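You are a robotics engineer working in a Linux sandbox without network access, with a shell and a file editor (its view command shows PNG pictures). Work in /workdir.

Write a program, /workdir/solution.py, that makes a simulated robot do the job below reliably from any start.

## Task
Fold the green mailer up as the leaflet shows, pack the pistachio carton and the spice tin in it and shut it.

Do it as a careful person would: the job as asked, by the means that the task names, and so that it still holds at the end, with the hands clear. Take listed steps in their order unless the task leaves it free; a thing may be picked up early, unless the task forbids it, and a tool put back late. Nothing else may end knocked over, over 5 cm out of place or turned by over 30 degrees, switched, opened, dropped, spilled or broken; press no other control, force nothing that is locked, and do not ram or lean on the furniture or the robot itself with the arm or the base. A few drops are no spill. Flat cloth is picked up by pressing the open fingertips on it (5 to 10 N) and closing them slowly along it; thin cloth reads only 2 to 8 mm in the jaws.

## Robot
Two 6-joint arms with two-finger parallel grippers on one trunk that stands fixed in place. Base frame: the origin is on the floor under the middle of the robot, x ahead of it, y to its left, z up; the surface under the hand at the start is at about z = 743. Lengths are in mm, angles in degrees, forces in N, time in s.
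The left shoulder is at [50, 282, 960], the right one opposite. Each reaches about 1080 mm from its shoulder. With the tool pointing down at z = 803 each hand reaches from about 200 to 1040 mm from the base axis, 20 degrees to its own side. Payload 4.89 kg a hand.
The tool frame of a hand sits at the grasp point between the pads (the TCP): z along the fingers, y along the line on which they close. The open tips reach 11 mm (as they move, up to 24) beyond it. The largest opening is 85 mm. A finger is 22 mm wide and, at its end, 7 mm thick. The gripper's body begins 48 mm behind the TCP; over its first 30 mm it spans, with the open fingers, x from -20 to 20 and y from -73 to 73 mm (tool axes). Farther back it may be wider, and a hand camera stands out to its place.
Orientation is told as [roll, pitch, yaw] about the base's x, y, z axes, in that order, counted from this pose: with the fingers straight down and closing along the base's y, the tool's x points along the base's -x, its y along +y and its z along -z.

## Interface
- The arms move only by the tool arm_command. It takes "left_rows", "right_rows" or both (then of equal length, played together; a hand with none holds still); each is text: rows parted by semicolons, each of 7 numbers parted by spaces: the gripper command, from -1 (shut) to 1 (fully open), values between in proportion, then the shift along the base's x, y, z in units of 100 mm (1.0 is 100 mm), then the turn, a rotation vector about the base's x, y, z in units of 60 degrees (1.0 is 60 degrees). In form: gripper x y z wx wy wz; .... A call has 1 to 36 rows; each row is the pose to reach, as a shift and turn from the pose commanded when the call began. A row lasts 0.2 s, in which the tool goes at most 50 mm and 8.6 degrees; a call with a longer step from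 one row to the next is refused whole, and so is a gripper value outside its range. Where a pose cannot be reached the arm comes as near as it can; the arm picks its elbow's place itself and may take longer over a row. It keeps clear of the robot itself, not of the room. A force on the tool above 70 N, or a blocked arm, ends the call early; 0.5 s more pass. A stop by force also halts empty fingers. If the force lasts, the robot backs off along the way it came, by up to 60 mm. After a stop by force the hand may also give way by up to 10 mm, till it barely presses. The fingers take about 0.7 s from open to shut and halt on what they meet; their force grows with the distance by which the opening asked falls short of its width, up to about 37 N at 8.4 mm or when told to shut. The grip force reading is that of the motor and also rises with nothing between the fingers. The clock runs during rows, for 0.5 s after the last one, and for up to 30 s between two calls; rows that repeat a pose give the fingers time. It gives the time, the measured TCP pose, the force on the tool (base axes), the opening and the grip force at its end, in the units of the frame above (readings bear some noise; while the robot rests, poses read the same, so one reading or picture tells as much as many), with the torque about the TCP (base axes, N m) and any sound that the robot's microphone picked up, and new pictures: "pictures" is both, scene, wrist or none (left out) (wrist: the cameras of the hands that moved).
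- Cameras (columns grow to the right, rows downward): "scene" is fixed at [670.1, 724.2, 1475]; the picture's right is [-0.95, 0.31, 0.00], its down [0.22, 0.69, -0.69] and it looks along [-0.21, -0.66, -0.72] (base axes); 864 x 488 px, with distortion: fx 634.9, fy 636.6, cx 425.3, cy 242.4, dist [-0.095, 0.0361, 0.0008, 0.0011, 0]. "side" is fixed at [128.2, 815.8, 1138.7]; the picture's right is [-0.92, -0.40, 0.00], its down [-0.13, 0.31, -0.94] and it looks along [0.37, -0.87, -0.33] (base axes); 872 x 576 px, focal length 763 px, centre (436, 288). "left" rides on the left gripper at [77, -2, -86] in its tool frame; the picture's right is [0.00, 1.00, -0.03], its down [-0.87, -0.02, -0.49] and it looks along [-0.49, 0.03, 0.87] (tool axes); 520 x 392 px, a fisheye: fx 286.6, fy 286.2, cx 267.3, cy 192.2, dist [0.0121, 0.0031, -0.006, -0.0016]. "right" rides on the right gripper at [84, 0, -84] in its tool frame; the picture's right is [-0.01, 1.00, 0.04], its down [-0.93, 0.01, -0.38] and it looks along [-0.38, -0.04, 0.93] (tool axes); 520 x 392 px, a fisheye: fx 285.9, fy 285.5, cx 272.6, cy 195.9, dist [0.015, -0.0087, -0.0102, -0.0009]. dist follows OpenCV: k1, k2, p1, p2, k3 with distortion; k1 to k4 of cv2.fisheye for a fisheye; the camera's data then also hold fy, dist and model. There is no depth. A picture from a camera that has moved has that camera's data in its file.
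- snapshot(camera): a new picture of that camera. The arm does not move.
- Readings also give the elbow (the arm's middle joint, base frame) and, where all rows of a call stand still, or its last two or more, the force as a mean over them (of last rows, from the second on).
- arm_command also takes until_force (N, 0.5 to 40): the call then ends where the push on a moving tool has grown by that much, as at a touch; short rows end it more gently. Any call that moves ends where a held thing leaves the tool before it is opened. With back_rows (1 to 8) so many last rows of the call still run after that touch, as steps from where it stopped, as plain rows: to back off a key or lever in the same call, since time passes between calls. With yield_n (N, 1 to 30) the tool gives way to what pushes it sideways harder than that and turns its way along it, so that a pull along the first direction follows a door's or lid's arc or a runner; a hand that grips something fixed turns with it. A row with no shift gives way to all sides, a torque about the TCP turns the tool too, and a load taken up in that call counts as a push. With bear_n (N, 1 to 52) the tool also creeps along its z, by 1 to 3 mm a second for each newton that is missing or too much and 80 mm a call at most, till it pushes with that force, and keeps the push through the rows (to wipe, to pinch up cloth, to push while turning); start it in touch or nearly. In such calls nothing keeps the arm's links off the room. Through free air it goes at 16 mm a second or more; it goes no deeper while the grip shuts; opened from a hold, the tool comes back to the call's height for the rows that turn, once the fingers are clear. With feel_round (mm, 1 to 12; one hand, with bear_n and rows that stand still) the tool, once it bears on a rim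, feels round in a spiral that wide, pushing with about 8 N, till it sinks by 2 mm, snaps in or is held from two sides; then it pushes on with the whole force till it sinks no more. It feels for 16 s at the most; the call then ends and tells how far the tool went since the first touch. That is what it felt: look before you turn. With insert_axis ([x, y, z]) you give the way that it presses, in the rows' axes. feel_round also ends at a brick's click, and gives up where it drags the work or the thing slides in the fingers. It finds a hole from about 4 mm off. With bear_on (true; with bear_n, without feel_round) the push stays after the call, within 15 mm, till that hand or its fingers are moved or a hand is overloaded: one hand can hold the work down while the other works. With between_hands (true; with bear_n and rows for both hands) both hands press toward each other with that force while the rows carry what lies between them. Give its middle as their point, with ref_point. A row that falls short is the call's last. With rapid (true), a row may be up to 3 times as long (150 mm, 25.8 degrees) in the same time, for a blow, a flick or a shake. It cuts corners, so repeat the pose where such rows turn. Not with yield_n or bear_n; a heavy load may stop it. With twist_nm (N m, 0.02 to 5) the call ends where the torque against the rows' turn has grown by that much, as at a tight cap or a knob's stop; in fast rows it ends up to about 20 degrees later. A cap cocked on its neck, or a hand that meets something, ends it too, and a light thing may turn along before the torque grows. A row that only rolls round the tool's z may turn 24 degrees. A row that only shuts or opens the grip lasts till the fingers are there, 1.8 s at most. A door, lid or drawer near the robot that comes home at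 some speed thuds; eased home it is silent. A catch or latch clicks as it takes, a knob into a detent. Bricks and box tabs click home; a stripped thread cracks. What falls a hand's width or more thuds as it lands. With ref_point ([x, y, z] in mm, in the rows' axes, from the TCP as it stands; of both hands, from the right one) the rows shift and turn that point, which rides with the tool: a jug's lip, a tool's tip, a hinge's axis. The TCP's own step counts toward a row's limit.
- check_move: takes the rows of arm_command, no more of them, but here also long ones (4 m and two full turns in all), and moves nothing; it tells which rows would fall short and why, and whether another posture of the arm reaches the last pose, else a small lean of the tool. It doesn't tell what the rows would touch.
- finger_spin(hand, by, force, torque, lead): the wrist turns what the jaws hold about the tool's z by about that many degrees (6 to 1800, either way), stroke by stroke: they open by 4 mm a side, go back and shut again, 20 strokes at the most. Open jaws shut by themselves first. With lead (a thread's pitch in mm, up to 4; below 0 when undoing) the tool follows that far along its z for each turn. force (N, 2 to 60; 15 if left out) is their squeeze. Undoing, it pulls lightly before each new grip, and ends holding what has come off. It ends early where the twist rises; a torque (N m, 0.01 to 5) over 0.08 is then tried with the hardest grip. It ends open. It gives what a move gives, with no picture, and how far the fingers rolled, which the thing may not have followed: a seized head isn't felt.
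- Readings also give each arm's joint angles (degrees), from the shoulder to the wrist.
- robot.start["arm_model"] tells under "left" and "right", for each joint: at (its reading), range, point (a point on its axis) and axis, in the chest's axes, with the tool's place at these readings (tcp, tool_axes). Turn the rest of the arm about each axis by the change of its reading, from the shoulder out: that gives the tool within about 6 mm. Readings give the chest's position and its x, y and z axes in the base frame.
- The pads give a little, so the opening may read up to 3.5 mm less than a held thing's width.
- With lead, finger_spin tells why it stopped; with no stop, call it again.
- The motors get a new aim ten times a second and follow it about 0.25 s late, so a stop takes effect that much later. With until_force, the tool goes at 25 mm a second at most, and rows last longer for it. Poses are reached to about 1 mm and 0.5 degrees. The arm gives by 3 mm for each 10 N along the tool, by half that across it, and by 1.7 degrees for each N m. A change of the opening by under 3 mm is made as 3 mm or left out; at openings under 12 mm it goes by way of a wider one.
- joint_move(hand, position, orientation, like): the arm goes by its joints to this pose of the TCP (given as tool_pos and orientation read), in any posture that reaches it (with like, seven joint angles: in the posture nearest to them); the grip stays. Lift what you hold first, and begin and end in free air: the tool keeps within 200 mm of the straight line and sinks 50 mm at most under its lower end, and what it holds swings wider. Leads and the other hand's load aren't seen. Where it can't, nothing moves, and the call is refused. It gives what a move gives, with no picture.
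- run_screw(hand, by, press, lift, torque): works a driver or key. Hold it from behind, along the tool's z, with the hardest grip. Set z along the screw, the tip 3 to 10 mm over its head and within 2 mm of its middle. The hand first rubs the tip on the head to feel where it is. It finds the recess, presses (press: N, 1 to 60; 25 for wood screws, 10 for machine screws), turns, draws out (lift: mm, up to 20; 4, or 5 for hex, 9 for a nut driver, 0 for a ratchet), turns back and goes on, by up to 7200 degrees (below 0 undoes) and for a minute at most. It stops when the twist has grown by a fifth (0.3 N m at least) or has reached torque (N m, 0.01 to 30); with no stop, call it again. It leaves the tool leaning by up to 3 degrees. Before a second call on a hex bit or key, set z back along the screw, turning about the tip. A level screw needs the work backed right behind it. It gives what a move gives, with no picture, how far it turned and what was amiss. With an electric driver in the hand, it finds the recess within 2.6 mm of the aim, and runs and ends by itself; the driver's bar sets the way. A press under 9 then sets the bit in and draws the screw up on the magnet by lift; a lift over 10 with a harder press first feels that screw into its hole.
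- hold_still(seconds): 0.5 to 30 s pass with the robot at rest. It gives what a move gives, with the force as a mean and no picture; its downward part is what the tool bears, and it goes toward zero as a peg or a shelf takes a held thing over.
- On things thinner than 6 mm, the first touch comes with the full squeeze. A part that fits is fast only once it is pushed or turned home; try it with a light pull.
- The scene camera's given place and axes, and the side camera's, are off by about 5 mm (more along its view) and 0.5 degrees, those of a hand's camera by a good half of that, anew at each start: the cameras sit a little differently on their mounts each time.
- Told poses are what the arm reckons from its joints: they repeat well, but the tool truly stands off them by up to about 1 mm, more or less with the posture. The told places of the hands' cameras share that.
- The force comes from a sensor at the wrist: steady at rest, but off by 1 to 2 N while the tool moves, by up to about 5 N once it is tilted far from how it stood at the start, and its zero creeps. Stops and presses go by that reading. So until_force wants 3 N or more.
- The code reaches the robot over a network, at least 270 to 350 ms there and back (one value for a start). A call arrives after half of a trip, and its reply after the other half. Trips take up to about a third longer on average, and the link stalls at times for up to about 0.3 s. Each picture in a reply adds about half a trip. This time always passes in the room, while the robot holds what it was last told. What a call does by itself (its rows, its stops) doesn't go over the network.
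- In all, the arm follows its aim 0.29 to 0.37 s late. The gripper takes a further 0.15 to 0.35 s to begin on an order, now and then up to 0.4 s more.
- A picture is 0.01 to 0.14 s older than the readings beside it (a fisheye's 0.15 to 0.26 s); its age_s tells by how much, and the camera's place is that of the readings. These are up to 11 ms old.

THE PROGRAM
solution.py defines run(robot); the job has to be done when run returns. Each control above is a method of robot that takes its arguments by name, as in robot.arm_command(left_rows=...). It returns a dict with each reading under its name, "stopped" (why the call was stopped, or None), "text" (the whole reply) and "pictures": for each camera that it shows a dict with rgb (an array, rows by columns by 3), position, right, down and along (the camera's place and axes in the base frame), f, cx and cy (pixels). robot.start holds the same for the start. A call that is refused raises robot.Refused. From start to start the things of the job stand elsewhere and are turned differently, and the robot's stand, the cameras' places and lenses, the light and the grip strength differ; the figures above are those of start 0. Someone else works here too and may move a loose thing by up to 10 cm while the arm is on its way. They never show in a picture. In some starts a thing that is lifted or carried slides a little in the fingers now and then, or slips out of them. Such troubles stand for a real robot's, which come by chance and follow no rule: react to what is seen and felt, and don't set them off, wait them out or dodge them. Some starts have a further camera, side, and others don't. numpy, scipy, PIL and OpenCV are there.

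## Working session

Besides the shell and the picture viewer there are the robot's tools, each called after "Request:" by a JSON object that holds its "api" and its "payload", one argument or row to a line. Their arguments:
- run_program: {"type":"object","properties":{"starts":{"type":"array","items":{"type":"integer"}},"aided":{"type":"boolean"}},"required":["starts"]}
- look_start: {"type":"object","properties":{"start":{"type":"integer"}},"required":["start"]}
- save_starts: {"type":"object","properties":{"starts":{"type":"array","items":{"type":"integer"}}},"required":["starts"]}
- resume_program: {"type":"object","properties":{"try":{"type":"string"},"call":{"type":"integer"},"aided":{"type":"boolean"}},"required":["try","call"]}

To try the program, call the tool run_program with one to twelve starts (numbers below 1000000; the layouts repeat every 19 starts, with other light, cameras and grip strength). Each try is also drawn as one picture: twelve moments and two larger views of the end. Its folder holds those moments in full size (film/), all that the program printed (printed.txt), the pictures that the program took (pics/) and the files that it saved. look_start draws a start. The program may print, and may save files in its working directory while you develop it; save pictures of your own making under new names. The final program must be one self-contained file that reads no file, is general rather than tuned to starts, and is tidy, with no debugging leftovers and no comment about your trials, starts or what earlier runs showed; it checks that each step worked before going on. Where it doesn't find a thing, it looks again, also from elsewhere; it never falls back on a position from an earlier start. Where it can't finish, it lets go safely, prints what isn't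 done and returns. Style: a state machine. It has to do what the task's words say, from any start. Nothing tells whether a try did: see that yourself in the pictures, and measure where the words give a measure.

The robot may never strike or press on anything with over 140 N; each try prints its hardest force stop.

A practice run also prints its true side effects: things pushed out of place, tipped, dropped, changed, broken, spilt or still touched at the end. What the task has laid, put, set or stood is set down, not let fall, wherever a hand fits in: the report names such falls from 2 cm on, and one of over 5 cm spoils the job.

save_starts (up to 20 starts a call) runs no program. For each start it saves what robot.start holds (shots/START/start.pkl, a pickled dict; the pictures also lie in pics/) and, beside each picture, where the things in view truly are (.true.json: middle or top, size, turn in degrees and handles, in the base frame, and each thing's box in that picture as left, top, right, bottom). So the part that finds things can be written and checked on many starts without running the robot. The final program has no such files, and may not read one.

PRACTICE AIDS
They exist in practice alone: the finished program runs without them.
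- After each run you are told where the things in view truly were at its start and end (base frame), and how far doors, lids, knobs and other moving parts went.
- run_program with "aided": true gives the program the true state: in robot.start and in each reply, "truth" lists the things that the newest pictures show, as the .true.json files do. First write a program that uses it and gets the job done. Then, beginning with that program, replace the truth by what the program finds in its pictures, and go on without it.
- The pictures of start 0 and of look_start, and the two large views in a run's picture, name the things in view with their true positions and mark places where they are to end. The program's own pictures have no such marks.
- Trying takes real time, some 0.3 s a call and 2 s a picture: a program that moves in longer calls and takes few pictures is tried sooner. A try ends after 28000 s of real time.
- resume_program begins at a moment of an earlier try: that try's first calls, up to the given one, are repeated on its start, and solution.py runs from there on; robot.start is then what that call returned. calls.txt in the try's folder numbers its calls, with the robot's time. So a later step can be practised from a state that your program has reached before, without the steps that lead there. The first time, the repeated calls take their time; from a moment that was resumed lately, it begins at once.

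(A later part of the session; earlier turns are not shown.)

```bash
mkdir -p /workdir/dev && cd /workdir && cat > dev/lib.py <<'EOF'
import numpy as np, json, pickle
from scipy.spatial.transform import Rotation as Rot
from PIL import Image
DOWN = np.diag([-1.0, 1.0, -1.0])
def rot(axis, deg):
    a = np.asarray(axis, float)
    return Rot.from_rotvec(a / np.linalg.norm(a) * np.radians(deg)).as_matrix()
def from_rpy(rpy):
    return Rot.from_euler('xyz', rpy, degrees=True).as_matrix() @ DOWN
def to_rpy(R):
    return Rot.from_matrix(R @ DOWN.T).as_euler('xyz', degrees=True)
def rv(R):
    return Rot.from_matrix(R).as_rotvec(degrees=True)
X, Y, Z = np.eye(3)
class Bot:
    def __init__(s, robot):
        s.r = robot; s.last = robot.start; s.cmd = {}; s.truth = {}
        for h in ('left', 'right'):
            s.sync(h, min(85.0, s.last[h + '_grip_width']))
        s.note(robot.start)
    def note(s, rep):
        if 'left_tool_pos' in rep: s.last = rep
        t = rep.get('truth')
        if t:
            if isinstance(t, dict): t = t.get('things', t)
            for o in t: s.truth[o['name'].replace('green mailer ', '')] = dict(o, t=rep.get('t'))
        return rep
    def pose(s, h):
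        return np.array(s.last[h + '_tool_pos'], float), from_rpy(s.last[h + '_orientation'])
    def sync(s, h, g=None):
        p, R = s.pose(h)
        s.cmd[h] = (p, R, s.cmd[h][2] if g is None else g)
    def snap(s, cam):
        return s.note(s.r.snapshot(camera=cam))['pictures'][cam]
    def rows(s, h, seq):
        p0, R0, _ = s.cmd[h]
        return '; '.join(' '.join('%.5f' % v for v in [np.clip(g / 42.5 - 1, -1, 1), *((p - p0) / 100), *(rv(R @ R0.T) / 60)]) for p, R, g in seq)
    def expand(s, ways, v, w):
        cur = {h: s.cmd[h] for h in ways}; out = {h: [] for h in ways}
        for i in range(max(len(q) for q in ways.values())):
            tgt = {}; n = 1
            for h, q in ways.items():
                t = q[i] if i < len(q) and q[i] is not None else (None, None, None)
                tgt[h] = tuple(c if a is None else (np.asarray(a, float) if k < 2 else a) for k, (a, c) in enumerate(zip(t, cur[h])))
                n = max(n, np.linalg.norm(tgt[h][0] - cur[h][0]) / (v * .2), np.linalg.norm(rv(tgt[h][1] @ cur[h][1].T)) / (w * .2))
            n = int(np.ceil(n - 1e-6))
            for h in ways:
                d = rv(tgt[h][1] @ cur[h][1].T)
                for k in range(1, n + 1):
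                    f = k / n
                    out[h].append((cur[h][0] + f * (tgt[h][0] - cur[h][0]), Rot.from_rotvec(d * f, degrees=True).as_matrix() @ cur[h][1], tgt[h][2]))
            cur = tgt
        return out
    def go(s, left=None, right=None, v=200, w=40, tag='', **kw):
        ways = {h: (q if isinstance(q, list) else [q]) for h, q in (('left', left), ('right', right)) if q is not None}
        seq = s.expand(ways, v, w); n = len(next(iter(seq.values()))); i = 0
        while i < n:
            j = i + 1
            while j < n and j - i < 36 and all(np.linalg.norm(rv(seq[h][j][1] @ s.cmd[h][1].T)) < 150 for h in seq): j += 1
            a = {h + '_rows': s.rows(h, seq[h][i:j]) for h in seq}
            k = dict(kw)
            if j < n: k.pop('pictures', None)
            rep = s.note(s.r.arm_command(**a, **k))
            for h in seq: s.cmd[h] = seq[h][j - 1]
            if rep['stopped']:
                print('  STOP', tag, rep['stopped'])
                for h in seq: s.sync(h)
                break
            i = j
        if tag: s.show(tag, list(seq))
        return rep
    def show(s, tag, hands=('left', 'right')):
        for h in hands:
            p, R = s.pose(h); L = s.last
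            print('%6.1f %-12s %s p=%s err=%s rerr=%.1f F=%s T=%s w=%.1f gf=%.1f q=%s' % (L['t'], tag, h[0], p.round(1), (p - s.cmd[h][0]).round(1), np.linalg.norm(rv(R @ s.cmd[h][1].T)), L[h + '_wrist_force'], L[h + '_ft_torque'], L[h + '_grip_width'], L[h + '_gripper_force'], np.round(L[h + '_joint angles']).astype(int)))
EOF
cat > dev/t1.py <<'EOF'
def camtool(b,h,pic):
    p,R=b.pose(h)
    return R.T@(pic['position']-p), R.T@np.c_[pic['right'],pic['down'],pic['along']]
def run(robot):
    b=Bot(robot)
    print(type(robot.start['truth']))
    C={h:camtool(b,h,robot.start['pictures'][h]) for h in ('left','right')}
    def at(h,cam,yaw,pitch):
        tilt=np.degrees(np.arcsin(-C[h][1][0,2]))
        R=rot(Z,yaw)@rot(Y,tilt-pitch)@DOWN
        return (np.array(cam,float)-R@C[h][0],R,85)
    L=np.array([883,101,882.]); yaw=12
    d=rot(Z,yaw)@rot(Y,-55)@(-Z); side=rot(Z,yaw)@Y; up=np.cross(d,side)
    b.go(right=([500,-350,1080],None,None))
    r=b.go(left=at('left',L-d*300,yaw,55),tag='leaf',pictures='wrist'); print(r['text']); print(r.keys())
    for u in (50,-50):
      for k in (130,0,-130):
        b.go(left=at('left',L-d*185+side*k+up*u,yaw,55),tag='leaf'); b.snap('left')
    M=np.array([540,33,753.])
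    b.go(left=at('left',M+[30,0,400],5,0),tag='top'); r=robot.snapshot(camera='left'); print(r['text'],r.keys())
    for o in ([-60,-130,200],[100,0,200],[-60,130,200],[-100,0,200]):
        b.go(left=at('left',M+o,5,0),tag='top'); b.snap('left')
    for n,t in b.truth.items(): print(t)
EOF
cat dev/lib.py dev/t1.py > solution.py
```

```text
(no output)
```

Request:
{"api": "run_program", "payload": {
  "starts": [1],
  "aided": true
}}

```text
start 1: the program ran to its end; ended at 32 s after 24 calls; force stops 0; side effects: none; picture: runs/003_start1/film.png
truly, at the start (base frame, mm): green mailer middle [484.0, 28.0, 751.0], turned -85.0 degrees; pistachio carton middle [472.0, 373.0, 759.0], turned 35.0 degrees; green mailer inside top [488.0, 28.0, 753.0], turned -85.0 degrees; spice tin middle [543.0, -266.0, 758.0], turned -43.0 degrees; green mailer right inner wall middle [499.0, -163.0, 751.0], turned to 0.0 degrees (shut 90.0, open 0.0); green mailer right wall top middle [496.0, -130.0, 751.0], turned to 0.0 degrees (shut 90.0, open 0.0); green mailer right outer wall middle [494.0, -96.0, 751.0], turned to -0.0 degrees (shut 90.0, open 0.0); green mailer right back ear middle [578.0, -80.0, 751.0], turned to 0.0 degrees (shut 90.0, open 0.0); green mailer left lid wing middle [648.0, 145.0, 751.0], turned to 0.0 degrees (shut 90.0, open 0.0); mailer leaflet middle [883.0, 101.0, 882.0], turned -78.0 degrees; green mailer right front ear middle [408.0, -94.0, 751.0], turned to -0.0 degrees (shut 90.0, open 0.0); green mailer left back ear middle [560.0, 149.0, 751.0], turned to 0.0 degrees (shut 90.0, open 0.0); green mailer right lid wing middle [665.0, -63.0, 751.0], turned to 0.0 degrees (shut 90.0, open 0.0); green mailer left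 inner wall middle [469.0, 218.0, 751.0], turned to 0.0 degrees (shut 90.0, open 0.0); green mailer back wall middle [571.0, 35.0, 751.0], turned to -0.0 degrees (shut 90.0, open 0.0); green mailer left wall top middle [471.0, 185.0, 751.0], turned to 0.0 degrees (shut 90.0, open 0.0)
truly, at the end (base frame, mm): green mailer middle [484.0, 28.0, 751.0], turned -85.0 degrees; pistachio carton middle [472.0, 373.0, 759.0], turned 35.0 degrees; green mailer inside top [488.0, 28.0, 753.0], turned -85.0 degrees; spice tin middle [543.0, -266.0, 758.0], turned -43.0 degrees; green mailer front wall middle [397.0, 21.0, 751.0], turned to 0.0 degrees (shut 90.0, open 0.0); green mailer back wall middle [571.0, 35.0, 751.0], turned to -0.0 degrees (shut 90.0, open 0.0); green mailer left outer wall middle [474.0, 151.0, 751.0], turned to -0.0 degrees (shut 90.0, open 0.0); green mailer right outer wall middle [494.0, -96.0, 751.0], turned to -0.0 degrees (shut 90.0, open 0.0); green mailer left front ear middle [389.0, 135.0, 751.0], turned to -0.0 degrees (shut 90.0, open 0.0); green mailer left back ear middle [560.0, 149.0, 751.0], turned to 0.0 degrees (shut 90.0, open 0.0); green mailer right front ear middle [408.0, -94.0, 751.0], turned to -0.0 degrees (shut 90.0, open 0.0); green mailer right back ear middle [578.0, -80.0, 751.0], turned to 0.0 degrees (shut 90.0, open 0.0); green mailer left wall top middle [471.0, 185.0, 751.0], turned to 0.0 degrees (shut 90.0, open 0.0); green mailer right wall top middle [496.0, -130.0, 751.0], turned to 0.0 degrees (shut 90.0, open 0.0); green mailer lid middle [656.0, 41.0, 751.0], turned to -0.0 degrees (shut 90.0, open 0.0); green mailer left inner wall middle [469.0, 218.0, 751.0], turned to 0.0 degrees (shut 90.0, open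 0.0)
truly, parts that move: green mailer right inner wall turns from 90 (shut) to 0 (open) degrees: 0 at the start, 0 to 0 on the way, 0 at the end; green mailer right wall top turns from 90 (shut) to 0 (open) degrees: 0 at the start, 0 to 0 on the way, 0 at the end; green mailer right outer wall turns from 90 (shut) to 0 (open) degrees: -0 at the start, -0 to -0 on the way, -0 at the end; green mailer right back ear turns from 90 (shut) to 0 (open) degrees: 0 at the start, 0 to 0 on the way, 0 at the end; green mailer left lid wing turns from 90 (shut) to 0 (open) degrees: 0 at the start, 0 to 0 on the way, 0 at the end; green mailer right front ear turns from 90 (shut) to 0 (open) degrees: -0 at the start, -0 to -0 on the way, -0 at the end; green mailer left back ear turns from 90 (shut) to 0 (open) degrees: 0 at the start, 0 to 0 on the way, 0 at the end; green mailer right lid wing turns from 90 (shut) to 0 (open) degrees: 0 at the start, 0 to 0 on the way, 0 at the end
ont ear', 'centre': [408.0, -94.0, 751.0], 'handles': [[413.0, -113.0, 751.0]], 'moves': 'turns', 'axis': [-1.0, -0.08, 0.0], 'pivot': [404.0, -69.0, 751.0], 'now': -0.0, 'shut_open': [90.0, 0.0], 't': None}
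{'name': 'green mailer left back ear', 'centre': [560.0, 149.0, 751.0], 'handles': [[555.0, 168.0, 751.0]], 'moves': 'turns', 'axis': [1.0, 0.08, 0.0], 'pivot': [564.0, 124.0, 751.0], 'now': 0.0, 'shut_open': [90.0, 0.0], 't': None}
{'name': 'green mailer right lid wing', 'centre': [665.0, -63.0, 751.0], 'handles': [[678.0, -83.0, 751.0]], 'moves': 'turns', 'axis': [-1.0, -0.08, 0.0], 'pivot': [661.0, -41.0, 751.0], 'now': 0.0, 'shut_open': [90.0, 0.0], 't': None}
{'name': 'green mailer left inner wall', 'centre': [469.0, 218.0, 751.0], 'handles': [[467.0, 240.0, 751.0]], 'moves': 'turns', 'axis': [1.0, 0.08, 0.0], 'pivot': [471.0, 188.0, 751.0], 'now': 0.0, 'shut_open': [90.0, 0.0], 't': None}
{'name': 'green mailer back wall', 'centre': [571.0, 35.0, 751.0], 'moves': 'turns', 'axis': [0.08, -1.0, 0.0], 'pivot': [540.0, 32.0, 751.0], 'now': -0.0, 'shut_open': [90.0, 0.0], 't': None}
{'name': 'green mailer left wall top', 'centre': [471.0, 185.0, 751.0], 'moves': 'turns', 'axis': [1.0, 0.08, 0.0], 'pivot': [472.0, 181.0, 751.0], 'now': 0.0, 'shut_open': [90.0, 0.0], 't': None}
{'name': 'green mailer tuck flap', 'centre': [737.0, 48.0, 751.0], 'handles': [[756.0, 49.0, 751.0]], 'moves': 'turns', 'axis': [0.08, -1.0, 0.0], 'pivot': [710.0, 46.0, 751.0], 'now': -0.0, 'shut_open': [90.0, 0.0], 't': None}
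{'name': 'green mailer left outer wall', 'centre': [474.0, 151.0, 751.0], 'moves': 'turns', 'axis': [1.0, 0.08, 0.0], 'pivot': [477.0, 121.0, 751.0], 'now': -0.0, 'shut_open': [90.0, 0.0], 't': None}
{'name': 'green mailer lid', 'centre': [656.0, 41.0, 751.0], 'moves': 'turns', 'axis': [0.08, -1.0, 0.0], 'pivot': [601.0, 37.0, 751.0], 'now': -0.0, 'shut_open': [90.0, 0.0], 't': None}
{'name': 'press base', 'centre': [1033.0, -278.0, 865.0], 'size': [246.0, 157.0, 231.0], 'yaw': -79.0, 'tilt': 0, 'foot_top_z': [750.0, 981.0], 't': None}
{'name': 'green mailer front wall', 'centre': [397.0, 21.0, 751.0], 'moves': 'turns', 'axis': [-0.08, 1.0, 0.0], 'pivot': [428.0, 23.0, 751.0], 'now': 0.0, 'shut_open': [90.0, 0.0], 't': None}
{'name': 'green mailer left front ear', 'centre': [389.0, 135.0, 751.0], 'handles': [[392.0, 155.0, 751.0]], 'moves': 'turns', 'axis': [1.0, 0.08, 0.0], 'pivot': [389.0, 110.0, 751.0], 'now': -0.0, 'shut_open': [90.0, 0.0], 't': None}
```

```bash
cd /workdir && ls runs/003_start1 runs/003_start1/*/; head -c 4500 runs/003_start1/printed.txt; head -c 1200 runs/003_start1/calls.txt; cat > dev/mont.py <<'EOF'
import sys
from PIL import Image, ImageDraw
out, cols, scale = sys.argv[1], int(sys.argv[2]), float(sys.argv[3])
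ims=[Image.open(f).convert('RGB') for f in sys.argv[4:]]
ims=[i.resize((int(i.width*scale),int(i.height*scale)),Image.LANCZOS) for i in ims]
w=max(i.width for i in ims); h=max(i.height for i in ims)
W=Image.new('RGB',(w*cols,h*((len(ims)+cols-1)//cols)))
for k,(i,f) in enumerate(zip(ims,sys.argv[4:])):
    ImageDraw.Draw(i).text((3,3),f.split('/')[-1],fill=(255,0,255))
    W.paste(i,((k%cols)*w,(k//cols)*h))
W.save(out)
EOF
```

```text
runs/003_start1:
calls.txt
film
film.png
pics
printed.txt
solution.py

runs/003_start1/film/:
00_0s.png
01_6s.png
02_6s.png
03_14s.png
04_14s.png
05_21s.png
06_21s.png
07_26s.png
08_26s.png
09_31s.png
10_31s.png
11_32s.png

runs/003_start1/pics/:
000_left.json
000_left.png
000_right.json
000_right.png
000_scene.json
000_scene.png
000_side.json
000_side.png
002_left.json
002_left.png
005_left.json
005_left.png
007_left.json
007_left.png
009_left.json
009_left.png
012_left.json
012_left.png
014_left.json
014_left.png
016_left.json
016_left.png
019_left.json
019_left.png
021_left.json
021_left.png
024_left.json
024_left.png
026_left.json
026_left.png
028_left.json
028_left.png
<class 'list'>
   4.2 leaf         l p=[ 753.9   70.9 1026.4] err=[-0.8 -0.1  0.1] rerr=0.3 F=[1.9, 0.2, -0.2] T=[0.02, 0.23, 0.04] w=85.1 gf=0.1 q=[ 22  30   0  82 141 108  30]
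t: 4.2
left_tool_pos: [753.9, 70.9, 1026.4]
left_orientation: [0.0, -33.5, 12.3]
left_wrist_force: [1.9, 0.2, -0.2]
left_ft_torque: [0.02, 0.23, 0.04]
left_grip_width: 85.1
left_gripper_force: 0.1
left_joint angles: [22.4, 30.2, 0.0, 81.9, 140.6, 108.3, 30.0]
left_elbow: [254.9, 332.2, 1327.1]
right_tool_pos: [499.7, -350.3, 1079.9]
right_orientation: [0.0, 0.0, 0.0]
right_wrist_force: [0.2, 0.4, 0.1]
right_ft_torque: [-0.06, 0.05, -0.02]
right_grip_width: 85.1
right_gripper_force: 0.1
right_joint angles: [-8.5, -8.5, 0.0, 107.1, 98.6, 90.0, -8.4]
right_elbow: [-1.0, -404.0, 1379.9]
left joints allow a turn about the tool's z of: [200.0, -140.0]
chest position: [-0.1, -0.2, 959.9]
chest axes: [[1.0, -0.0001, -0.0001], [0.0001, 1.0, 0.0], [0.0001, 0.0, 1.0]]
dict_keys(['stopped', 'text', 't', 'left_tool_pos', 'left_orientation', 'left_wrist_force', 'left_ft_torque', 'left_grip_width', 'left_gripper_force', 'left_joint angles', 'left_elbow', 'right_tool_pos', 'right_orientation', 'right_wrist_force', 'right_ft_torque', 'right_grip_width', 'right_gripper_force', 'right_joint angles', 'right_elbow', "left joints allow a turn about the tool's z of", 'chest position', 'chest axes', 'truth', 'pictures'])
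   6.3 leaf         l p=[ 847.7  223.5 1001. ] err=[-0.1 -0.2 -0.3] rerr=0.2 F=[1.6, 0.1, 0.0] T=[0.02, 0.18, 0.05] w=85.1 gf=0.1 q=[  8  34   0  80 146 101  17]
   8.4 leaf         l p=[ 874.2   96.4 1001.1] err=[-0.7 -0.1 -0.2] rerr=0.3 F=[0.8, 0.3, -0.5] T=[-0.02, 0.1, 0.02] w=85.1 gf=0.0 q=[ 17  44   0  63 137 106  25]
  10.7 leaf         l p=[ 901.1  -30.2 1001.1] err=[-0.8  0.5 -0.2] rerr=0.3 F=[2.1, 0.2, -0.6] T=[0.01, 0.22, 0.05] w=85.1 gf=0.1 q=[ 25  60   0  33 121 110  32]
  13.5 leaf         l p=[791.4 211.8 919.7] err=[-0.3  0.1  0.4] rerr=0.4 F=[1.8, -0.6, -0.1] T=[0.12, 0.2, 0.1] w=85.1 gf=0.1 q=[ 10  34   0  94 160 102  18]
  15.9 leaf         l p=[817.9  84.7 919. ] err=[-0.9  0.1 -0.3] rerr=0.3 F=[1.8, 0.2, -0.8] T=[0.02, 0.18, 0.04] w=85.1 gf=0.1 q=[ 19  43   0  78 150 107  27]
  18.1 leaf         l p=[845.4 -42.8 919.4] err=[-0.4 -0.2  0.1] rerr=0.3 F=[1.5, 0.4, -0.6] T=[-0.02, 0.16, 0.03] w=85.1 gf=0.0 q=[ 27  55   0  54 136 111  35]
  20.9 top          l p=[ 612.3   34.  1043.3] err=[-0.4 -0.  -0.4] rerr=0.4 F=[-1.0, -0.5, 0.9] T=[0.07, -0.2, -0.06] w=85.1 gf=0.0 q=[20 35  0 56 72 81 24]
taken dict_keys(['stopped', 'text', 'taken', 'truth', 'pictures'])
  23.6 top          l p=[521.9 -96.4 843.7] err=[-0.8 -0.4  0. ] rerr=0.1 F=[-1.4, -0.1, 1.1] T=[0.0, -0.27, -0.01] w=85.1 gf=0.0 q=[32 43  0 73 99 77 36]
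  26.2 top          l p=[682.2  34.  843.4] err=[-0.5 -0.  -0.3] rerr=0.1 F=[-1.4, -1.2, 0.1] T=[0.14, -0.22, -0.08] w=85.1 gf=0.0 q=[18 51  0 58 89 82 22]
  28.8 top          l p=[521.7 164.3 843.3] err=[-1.   0.3 -0.4] rerr=0.3 F=[-1.4, -1.1, 0.1] T=[0.15, -0.21, -0.06] w=85.1 gf=0.0 q=[ 11  26   0 102 107  84  15]
  31.0 top          l p=[482.3  33.7 843.7] err=[-0.4 -0.3  0. ] rerr=0.3 F=[-1.5, -0.2, 0.6] T=[0.01, -0.23, -0.01] w=85.1 gf=0.1 q=[ 24  29   0  96 107  80  28]
{'name': 'green mailer', 'centre': [484.0, 28.0, 751.0], 'size': [186.0, 113.0, 3.0], 'yaw': -85.0, 'tilt': 0, 'foot_top_z': [750.0, 753.0], 't': None}
{'name': 'pistachio carton', 'centre': [472.0, 373.0, 759.0], 'size': [88.0, 54.0, 18.0], 'yaw': 35.0, 'tilt': 0, 'foot_top_z': [750.0, 768.0], 't': None}
{'name': 'green mailer inside', 'top': [488.0, 28.0, 753.0], 'size': [142.0, 86.0], 'yaw': -85.0, 't': None}
{'name': 'spice tin', 'centre': [543.0, -266.0, 758.0], 'size': [52.0, 52.0, 17.0], 'yaw': -43.0, 'tilt': 0, 'foot_top_z': [750.0, 767.0], 't': None}
{'name': 'green mailer right inner wall', 'centre': [499.0, -163.0, 751.0], 'handles': [[501.0, -185.0, 751.0]], 'moves': 'turns', 'axis': [-1.0, -0.08, 0.0], 'pivot': [497.0, -133.0, 751.0], 'now': 0.0, 'shut_open': [90.0, 0.0], 't': None}
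{'name': 'green mailer right wall top', 'centre': [496.0, -130.0, 751.0], 'moves': 'turns', 'axis': [-1.0, -0.08, 0.0], 'pivot': [496.0, -126.0, 751.0], 'now': 0.0, 'shut_open': [90.0, 0.0], 't': None}
{'name': 'green mailer right outer wall', 'centre': [494.0, -96.0, 751.0], 'moves': 'turns', 'axis': [-1.0, -0.08, 0.0], 'pivot': [491.0, -65.0, 751.0], 'now': -0.0, 'shut_open': [90.0, 0.0], 't': None}
{'name': 'green mailer right back ear', 'centre': [578.0, -80.01 1.8 s arm_command
2 4.2 s arm_command
3 6.3 s arm_command
4 6.5 s snapshot
5 8.4 s arm_command
6 8.7 s snapshot
7 10.7 s arm_command
8 11.0 s snapshot
9 13.5 s arm_command
10 13.9 s snapshot
11 15.9 s arm_command
12 16.2 s snapshot
13 18.1 s arm_command
14 18.4 s snapshot
15 20.9 s arm_command
16 21.2 s snapshot
17 23.6 s arm_command
18 23.9 s snapshot
19 26.2 s arm_command
20 26.5 s snapshot
21 28.8 s arm_command
22 29.1 s snapshot
23 31.0 s arm_command
24 31.3 s snapshot
```

```bash
cd /workdir && python3 -c "
from PIL import Image
W=Image.new('RGB',(1950,980))
for k,n in enumerate([5,7,9,12,14,16]):
    W.paste(Image.open(f'runs/003_start1/pics/{n:03d}_left.png').rotate(180).resize((650,490),Image.LANCZOS),((k%3)*650,(k//3)*490))
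W.save('v/a.png')"
```

```text
(no output)
```

View /workdir/v/a.png

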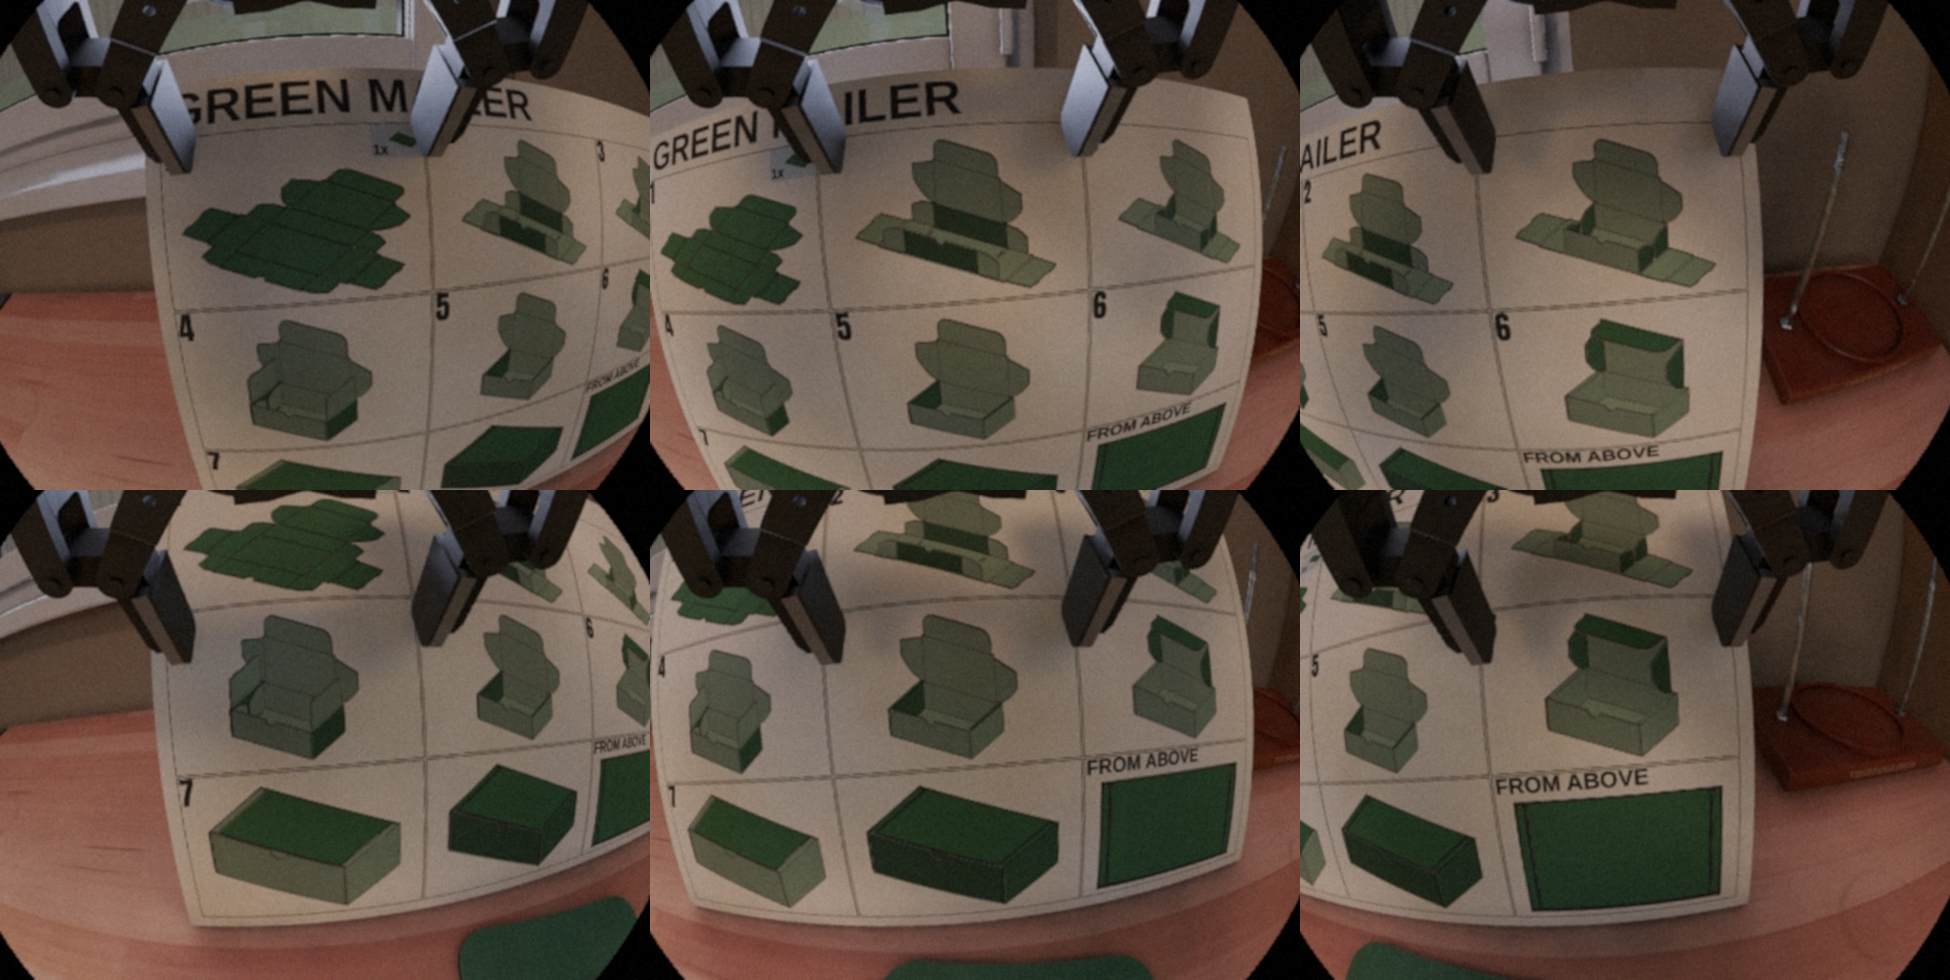

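```bash
cd /workdir && cat > dev/cam.py <<'EOF'
import numpy as np, cv2, json
from PIL import Image
def load(path):
    d=json.load(open(path.replace('.png','.json')))
    d={k:(np.array(v,float) if isinstance(v,list) else v) for k,v in d.items()}
    d['rgb']=np.array(Image.open(path).convert('RGB')); return d
def project(pic,P):
    P=np.asarray(P,float); q=(P-pic['position'])@np.c_[pic['right'],pic['down'],pic['along']]
    z=q[...,2]; k=pic.get('dist'); m=pic.get('model')
    if m=='fisheye':
        r=np.hypot(q[...,0],q[...,1])+1e-9; t=np.arctan2(r,z); ok=t<1.1
        s=t*(1+k[0]*t**2+k[1]*t**4+k[2]*t**6+k[3]*t**8)/r; x=q[...,0]*s; y=q[...,1]*s
    else:
        zz=np.maximum(z,1e-3); x=q[...,0]/zz; y=q[...,1]/zz; r2=x*x+y*y; ok=(z>1)&(r2<1.5)
        if k is not None:
            s=1+k[0]*r2+k[1]*r2**2+k[4]*r2**3
            x,y=x*s+2*k[2]*x*y+k[3]*(r2+2*x*x),y*s+k[2]*(r2+2*y*y)+2*k[3]*x*y
    uv=np.stack([pic['f']*x+pic['cx'],pic.get('fy',pic['f'])*y+pic['cy']],-1)
    uv[~ok]=-1e4
    return uv
def ortho(pic,o,yaw,xr,yr,res):
    c,s=np.cos(np.radians(yaw)),np.sin(np.radians(yaw))
    gx,gy=np.meshgrid(np.arange(xr[0],xr[1],res),np.arange(yr[1],yr[0],-res))
    P=np.stack([o[0]+c*gx-s*gy,o[1]+s*gx+c*gy,np.full_like(gx,o[2],dtype=float)],-1)
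    uv=project(pic,P).astype(np.float32)
    return cv2.remap(pic['rgb'],uv[...,0],uv[...,1],cv2.INTER_CUBIC)
EOF
python3 -c "
import sys; sys.path.insert(0,'dev')
from cam import *
def f(n,xr,yr,res):
    im=ortho(load(f'runs/003_start1/pics/{n:03d}_left.png'),[484,27.7,753],-85.35,xr,yr,res)
    im=np.clip(im*1.7,0,255).astype(np.uint8)
    for x in range(-240,241,20):
        for y in range(-120,321,20):
            u,v=int((x-xr[0])/res),int((yr[1]-y)/res)
            cv2.circle(im,(u,v),1,(255,255,0),-1)
            if x==0: cv2.putText(im,str(y),(0,v+4),0,.4,(255,255,255))
            if y==0: cv2.putText(im,str(x),(u-12,12),0,.4,(255,255,255))
    return im
Image.fromarray(f(19,(-240,240),(-130,300),.4)).save('v/a.png')
Image.fromarray(np.hstack([f(21,(0,240),(-130,130),.25),f(24,(-20,160),(40,300),.25)])).save('v/b.png')
import glob
from collections import defaultdict
A=defaultdict(list)
for i in range(19):
    T={}
    for g in glob.glob(f'shots/{i}/pics/*.true.json'):
        for t in json.load(open(g))['things']: T[t['name'].replace('green mailer ','')]=t
    if 'left inner wall' not in T or 'right inner wall' not in T: continue
    l=np.mean([T['left inner wall'][k] for k in ('centre','pivot')]+T['left inner wall']['handles'],0); r=np.mean([T['right inner wall'][k] for k in ('centre','pivot')]+T['right inner wall']['handles'],0)
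    o=(l+r)/2; ex=(r-l)/np.linalg.norm(r-l); ey=np.cross([0,0,1],ex); R=np.c_[ex,ey,[0,0,1]]
    for n,t in T.items():
        for k in ('centre','pivot','handles','top'):
            if k in t and 'tin' not in n and 'carton' not in n: A[n,k].append((np.ravel(t[k])-o)@R)
for k in sorted(A): print(k,len(A[k]),np.mean(A[k],0).round(1),np.std(A[k],0).round(1))
"
```

```text
('back wall', 'centre') 12 [-0.  87.3  0. ] [0.3 0.3 0. ]
('back wall', 'pivot') 12 [-0.  56.6  0. ] [0.3 0.3 0. ]
('front wall', 'centre') 5 [  0.1 -86.8   0. ] [0.3 0.3 0. ]
('front wall', 'pivot') 5 [  0.  -56.4   0. ] [0.3 0.3 0. ]
('green mailer', 'centre') 15 [-0.1  0.1  0. ] [0.3 0.3 0. ]
('inside', 'top') 15 [-0.2  4.1  1.7] [0.3 0.4 0.5]
('left back ear', 'centre') 13 [-115.1   85.6    0. ] [0.2 0.4 0. ]
('left back ear', 'handles') 13 [-134.5   81.7    0. ] [0.3 0.3 0. ]
('left back ear', 'pivot') 13 [-89.9  87.7   0. ] [0.3 0.2 0. ]
('left front ear', 'centre') 7 [-114.9  -85.5    0. ] [0.2 0.4 0. ]
('left front ear', 'handles') 7 [-134.4  -81.8    0. ] [0.3 0.3 0. ]
('left front ear', 'pivot') 7 [-89.9 -87.8   0. ] [0.4 0.2 0. ]
('left inner wall', 'centre') 15 [-191.1   -0.     0. ] [0.3 0.2 0. ]
('left inner wall', 'handles') 15 [-213.2    0.     0. ] [0.3 0.2 0. ]
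('left inner wall', 'pivot') 15 [-161.1    0.     0. ] [0.3 0.2 0. ]
('left lid wing', 'centre') 11 [-104.5  173.1    0. ] [0.3 0.3 0. ]
('left lid wing', 'handles') 11 [-126.1  184.4    0. ] [0.3 0.2 0. ]
('left lid wing', 'pivot') 11 [-81.9 170.9   0. ] [0.3 0.2 0. ]
('left outer wall', 'centre') 13 [-1.241e+02 -1.000e-01  0.000e+00] [0.2 0.3 0. ]
('left outer wall', 'pivot') 13 [-93.4   0.    0. ] [0.2 0.2 0. ]
('left wall top', 'centre') 15 [-157.8    0.     0. ] [0.2 0.3 0. ]
('left wall top', 'pivot') 15 [-154.4    0.     0. ] [0.3 0.3 0. ]
('lid', 'centre') 8 [1.000e-01 1.723e+02 0.000e+00] [0.2 0.3 0. ]
('lid', 'pivot') 8 [ -0.2 117.6   0. ] [0.2 0.2 0. ]
('mailer leaflet', 'centre') 2 [ 51.8 386.9 131. ] [93.3 16.7  0. ]
('press base', 'centre') 1 [550.7 368.5 126. ] [0. 0. 0.]
('right back ear', 'centre') 10 [114.9  85.6   0. ] [0.3 0.3 0. ]
('right back ear', 'handles') 10 [134.5  81.8   0. ] [0.1 0.3 0. ]
('right back ear', 'pivot') 10 [89.8 87.9  0. ] [0.3 0.4 0. ]
('right front ear', 'centre') 10 [114.9 -85.5   0. ] [0.2 0.3 0. ]
('right front ear', 'handles') 10 [134.3 -81.8   0. ] [0.3 0.3 0. ]
('right front ear', 'pivot') 10 [ 89.8 -87.6   0. ] [0.2 0.4 0. ]
('right inner wall', 'centre') 15 [191.2  -0.    0. ] [0.2 0.3 0. ]
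('right inner wall', 'handles') 15 [213.2   0.    0. ] [0.2 0.2 0. ]
('right inner wall', 'pivot') 15 [161.1   0.    0. ] [0.3 0.2 0. ]
('right lid wing', 'centre') 10 [104.5 173.2   0. ] [0.3 0.2 0. ]
('right lid wing', 'handles') 10 [125.9 184.5   0. ] [0.4 0.1 0. ]
('right lid wing', 'pivot') 10 [ 82.1 170.8   0. ] [0.4 0.2 0. ]
('right outer wall', 'centre') 14 [ 1.24e+02 -1.00e-01  0.00e+00] [0.2 0.2 0. ]
('right outer wall', 'pivot') 14 [93.1 -0.1  0. ] [0.3 0.3 0. ]
('right wall top', 'centre') 14 [157.8  -0.    0. ] [0.2 0.4 0. ]
('right wall top', 'pivot') 14 [154.2  -0.    0. ] [0.3 0.3 0. ]
('tuck flap', 'centre') 5 [1.00e-01 2.54e+02 0.00e+00] [0.3 0.2 0. ]
('tuck flap', 'handles') 5 [-2.000e-01  2.734e+02  0.000e+00] [0.2 0.1 0. ]
('tuck flap', 'pivot') 5 [1.00e-01 2.27e+02 0.00e+00] [0.3 0.3 0. ]
```

View /workdir/v/a.png

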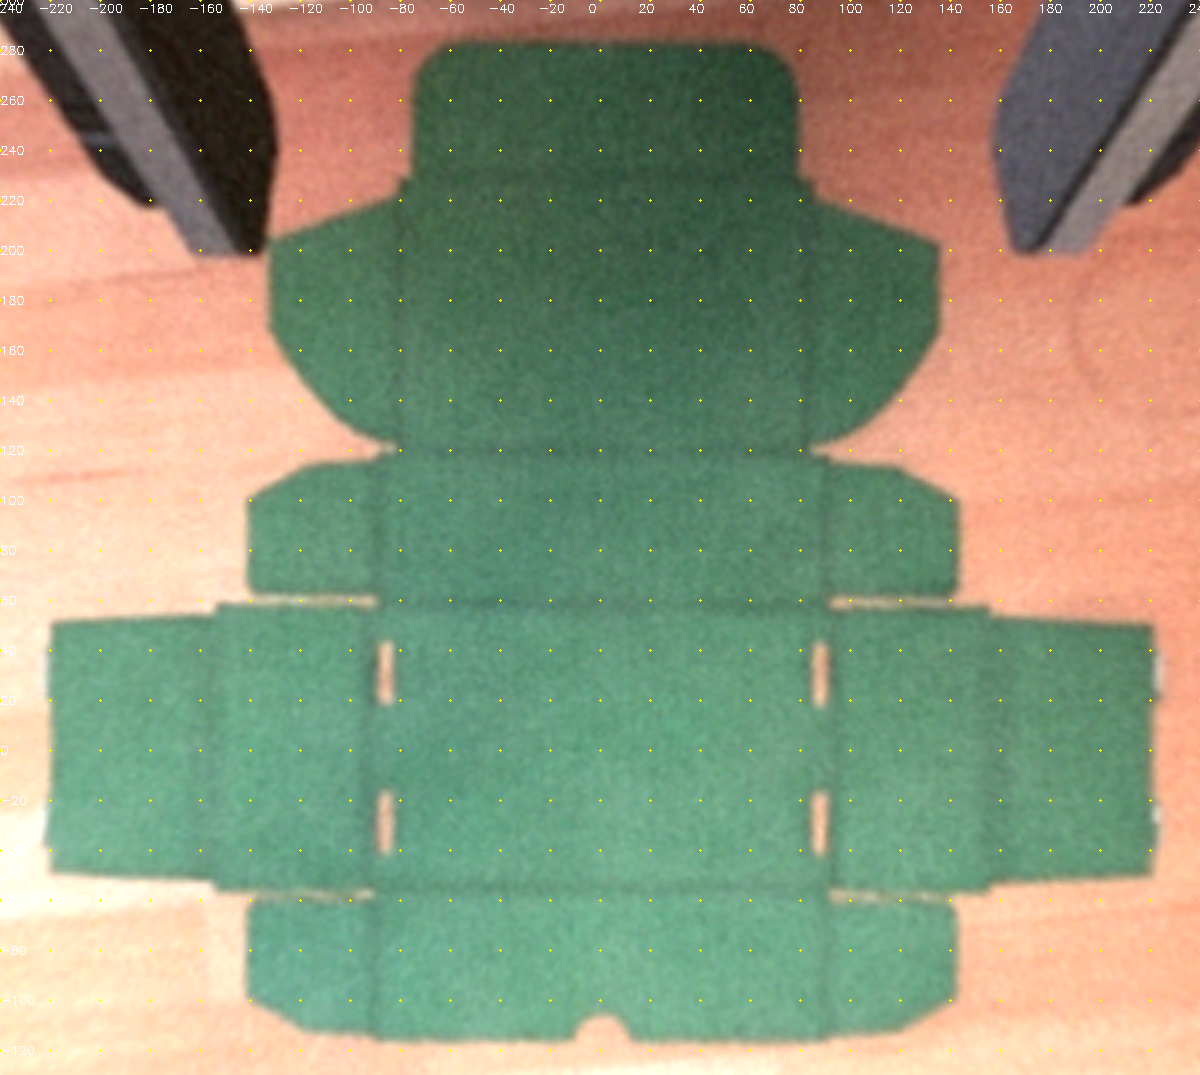

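View /workdir/v/b.png

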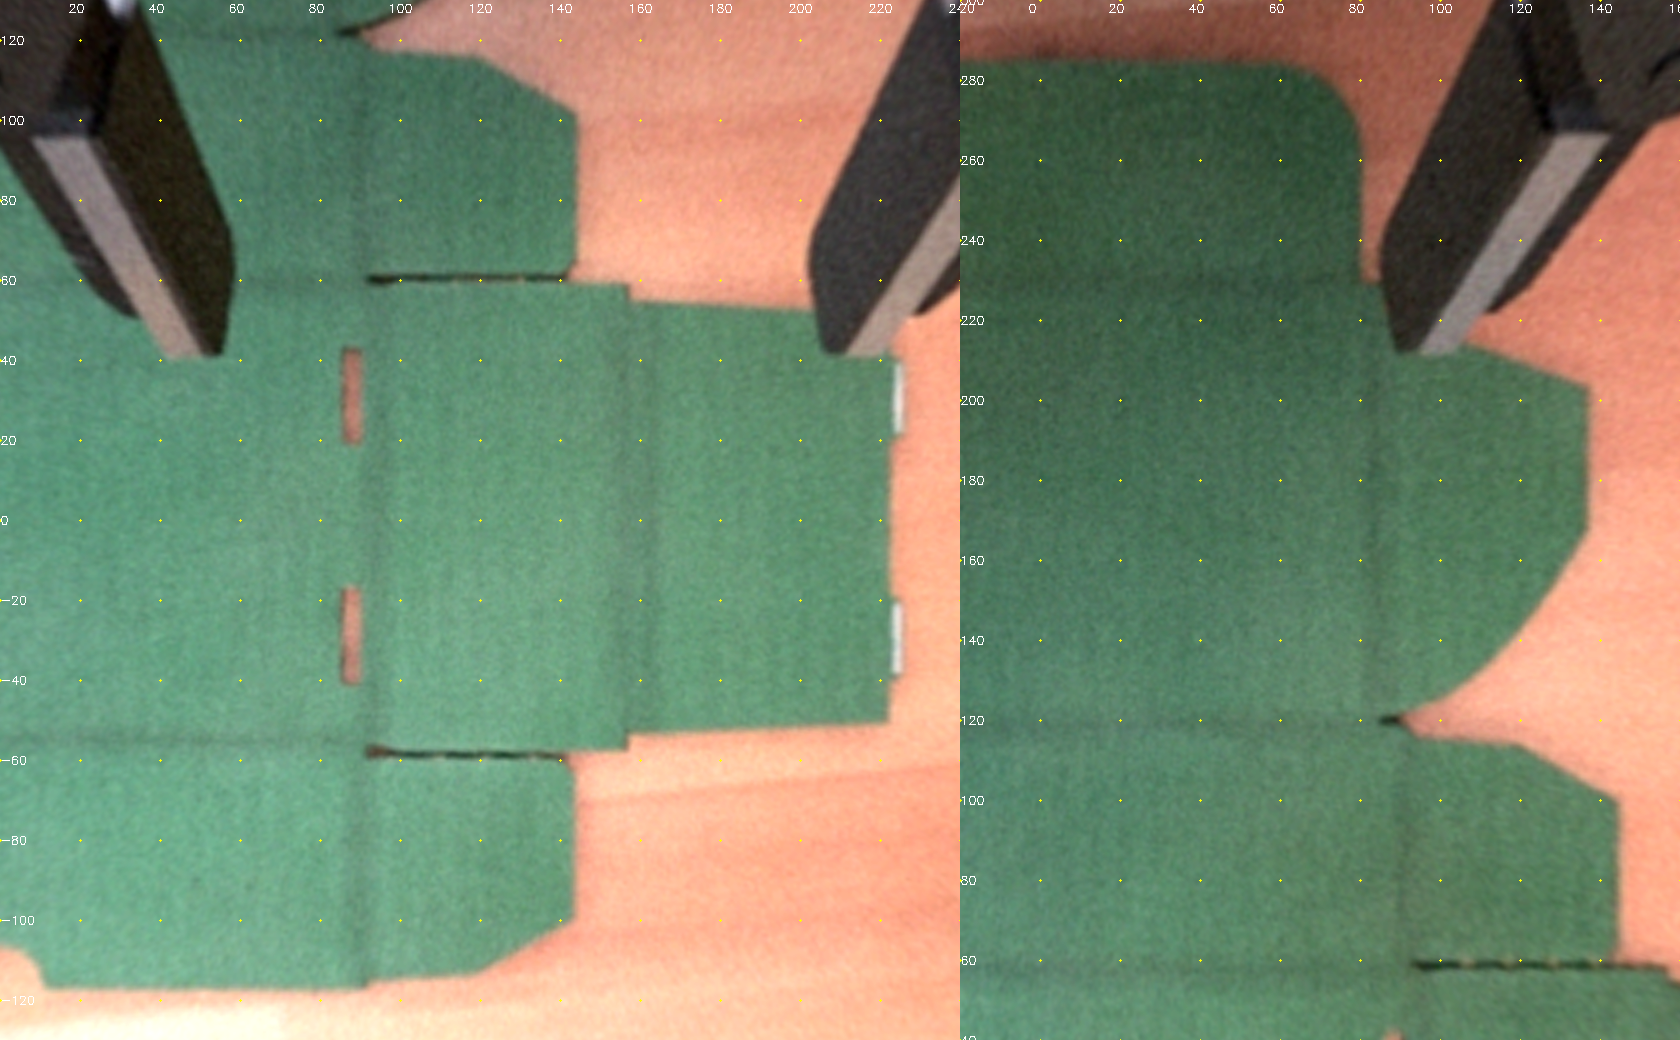

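```bash
cd /workdir && cat >> dev/lib.py <<'EOF'
def ext(g):
    return 11 + np.sqrt(57.5 ** 2 - (37 - (85.4 - g) / 2) ** 2) - 44
class Frame:
    def __init__(s, o, yaw):
        s.o = np.array(o, float); s.yaw = yaw; s.R = rot(Z, yaw)
    def tip(s, p, R, g):
        Rb = s.R @ R
        return (s.o + s.R @ np.array(p, float) - Rb[:, 2] * ext(g), Rb, g)
    def loc(s, p): return s.R.T @ (np.array(p, float) - s.o)
    def where(s, b, h):
        p, R = b.pose(h)
        return s.loc(p + R[:, 2] * ext(b.last[h + '_grip_width']))
def ori(cam, lean=0, toward=0):
    """camera side azimuth; body leans by lean toward azimuth"""
    return rot(rot(Z, toward) @ Y, lean) @ rot(Z, cam + 180) @ DOWN
SHORT = {'front wall':'F','back wall':'B','lid':'Lid','tuck flap':'T','left lid wing':'WL','right lid wing':'WR','left front ear':'eFL','right front ear':'eFR','left back ear':'eBL','right back ear':'eBR','left outer wall':'oL','left wall top':'tL','left inner wall':'iL','right outer wall':'oR','right wall top':'tR','right inner wall':'iR'}
def angles(b, cam=None, tag=''):
    rep = b.r.snapshot(camera=cam) if cam else b.last
    T = {o['name'].replace('green mailer ', ''): o for o in rep.get('truth', [])}
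    m = T.get('green mailer', {})
    print('   ANG', tag, ' '.join('%s=%.0f' % (v, T[k]['now']) for k, v in SHORT.items() if k in T), m.get('centre'), m.get('yaw'), m.get('tilt'))
EOF
cat > dev/t2.py <<'EOF'
def run(robot):
    b=Bot(robot)
    M=Frame([484,27.7,750],-85.35)
    RL=ori(-90,25,180); RR=ori(-90)
    b.go(left=M.tip([-50,0,120],RL,0),right=M.tip([235,0,120],RR,0))
    b.go(left=M.tip([-50,0,14],RL,0),right=M.tip([235,0,10],RR,0),tag='pre')
    r=b.go(right=M.tip([235,0,-5],RR,0),v=5,until_force=3,tag='touch'); print(r['text']); print(M.where(b,'right'))
    z0=M.where(b,'right')[2]
    b.go(right=(None,None,None),tag='stay'); print(M.where(b,'right'))
    r=b.go(left=M.tip([-50,0,-5],RL,0),v=5,until_force=15,tag='touch'); print(M.where(b,'left'))
    b.go(left=(None,None,None),tag='stay'); print(M.where(b,'left'))
    b.go(left=(b.cmd['left'][0]-[0,0,3],None,None),tag='press'); print(M.where(b,'left'))
    for dz in (-1,0,1):
        b.go(right=M.tip([235,0,z0+dz],RR,0),tag='z%d'%dz); print(M.where(b,'right'))
    b.go(right=M.tip([222,0,z0+1],RR,0),v=4,until_force=5,tag='edge'); print(M.where(b,'right'))
    b.show('both')
    x0=M.where(b,'right')[0]
    angles(b,'right')
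    for a in (2,5,10,20,30):
        r=x0-7-93.2-1
        b.go(right=M.tip([93.2+7+r*np.cos(np.radians(a)),0,z0+1+r*np.sin(np.radians(a))],RR,0),v=30,tag='a%d'%a); angles(b); angles(b,'side')
    b.snap('right')
EOF
cat dev/lib.py dev/t2.py > solution.py
```

```text
(no output)
```

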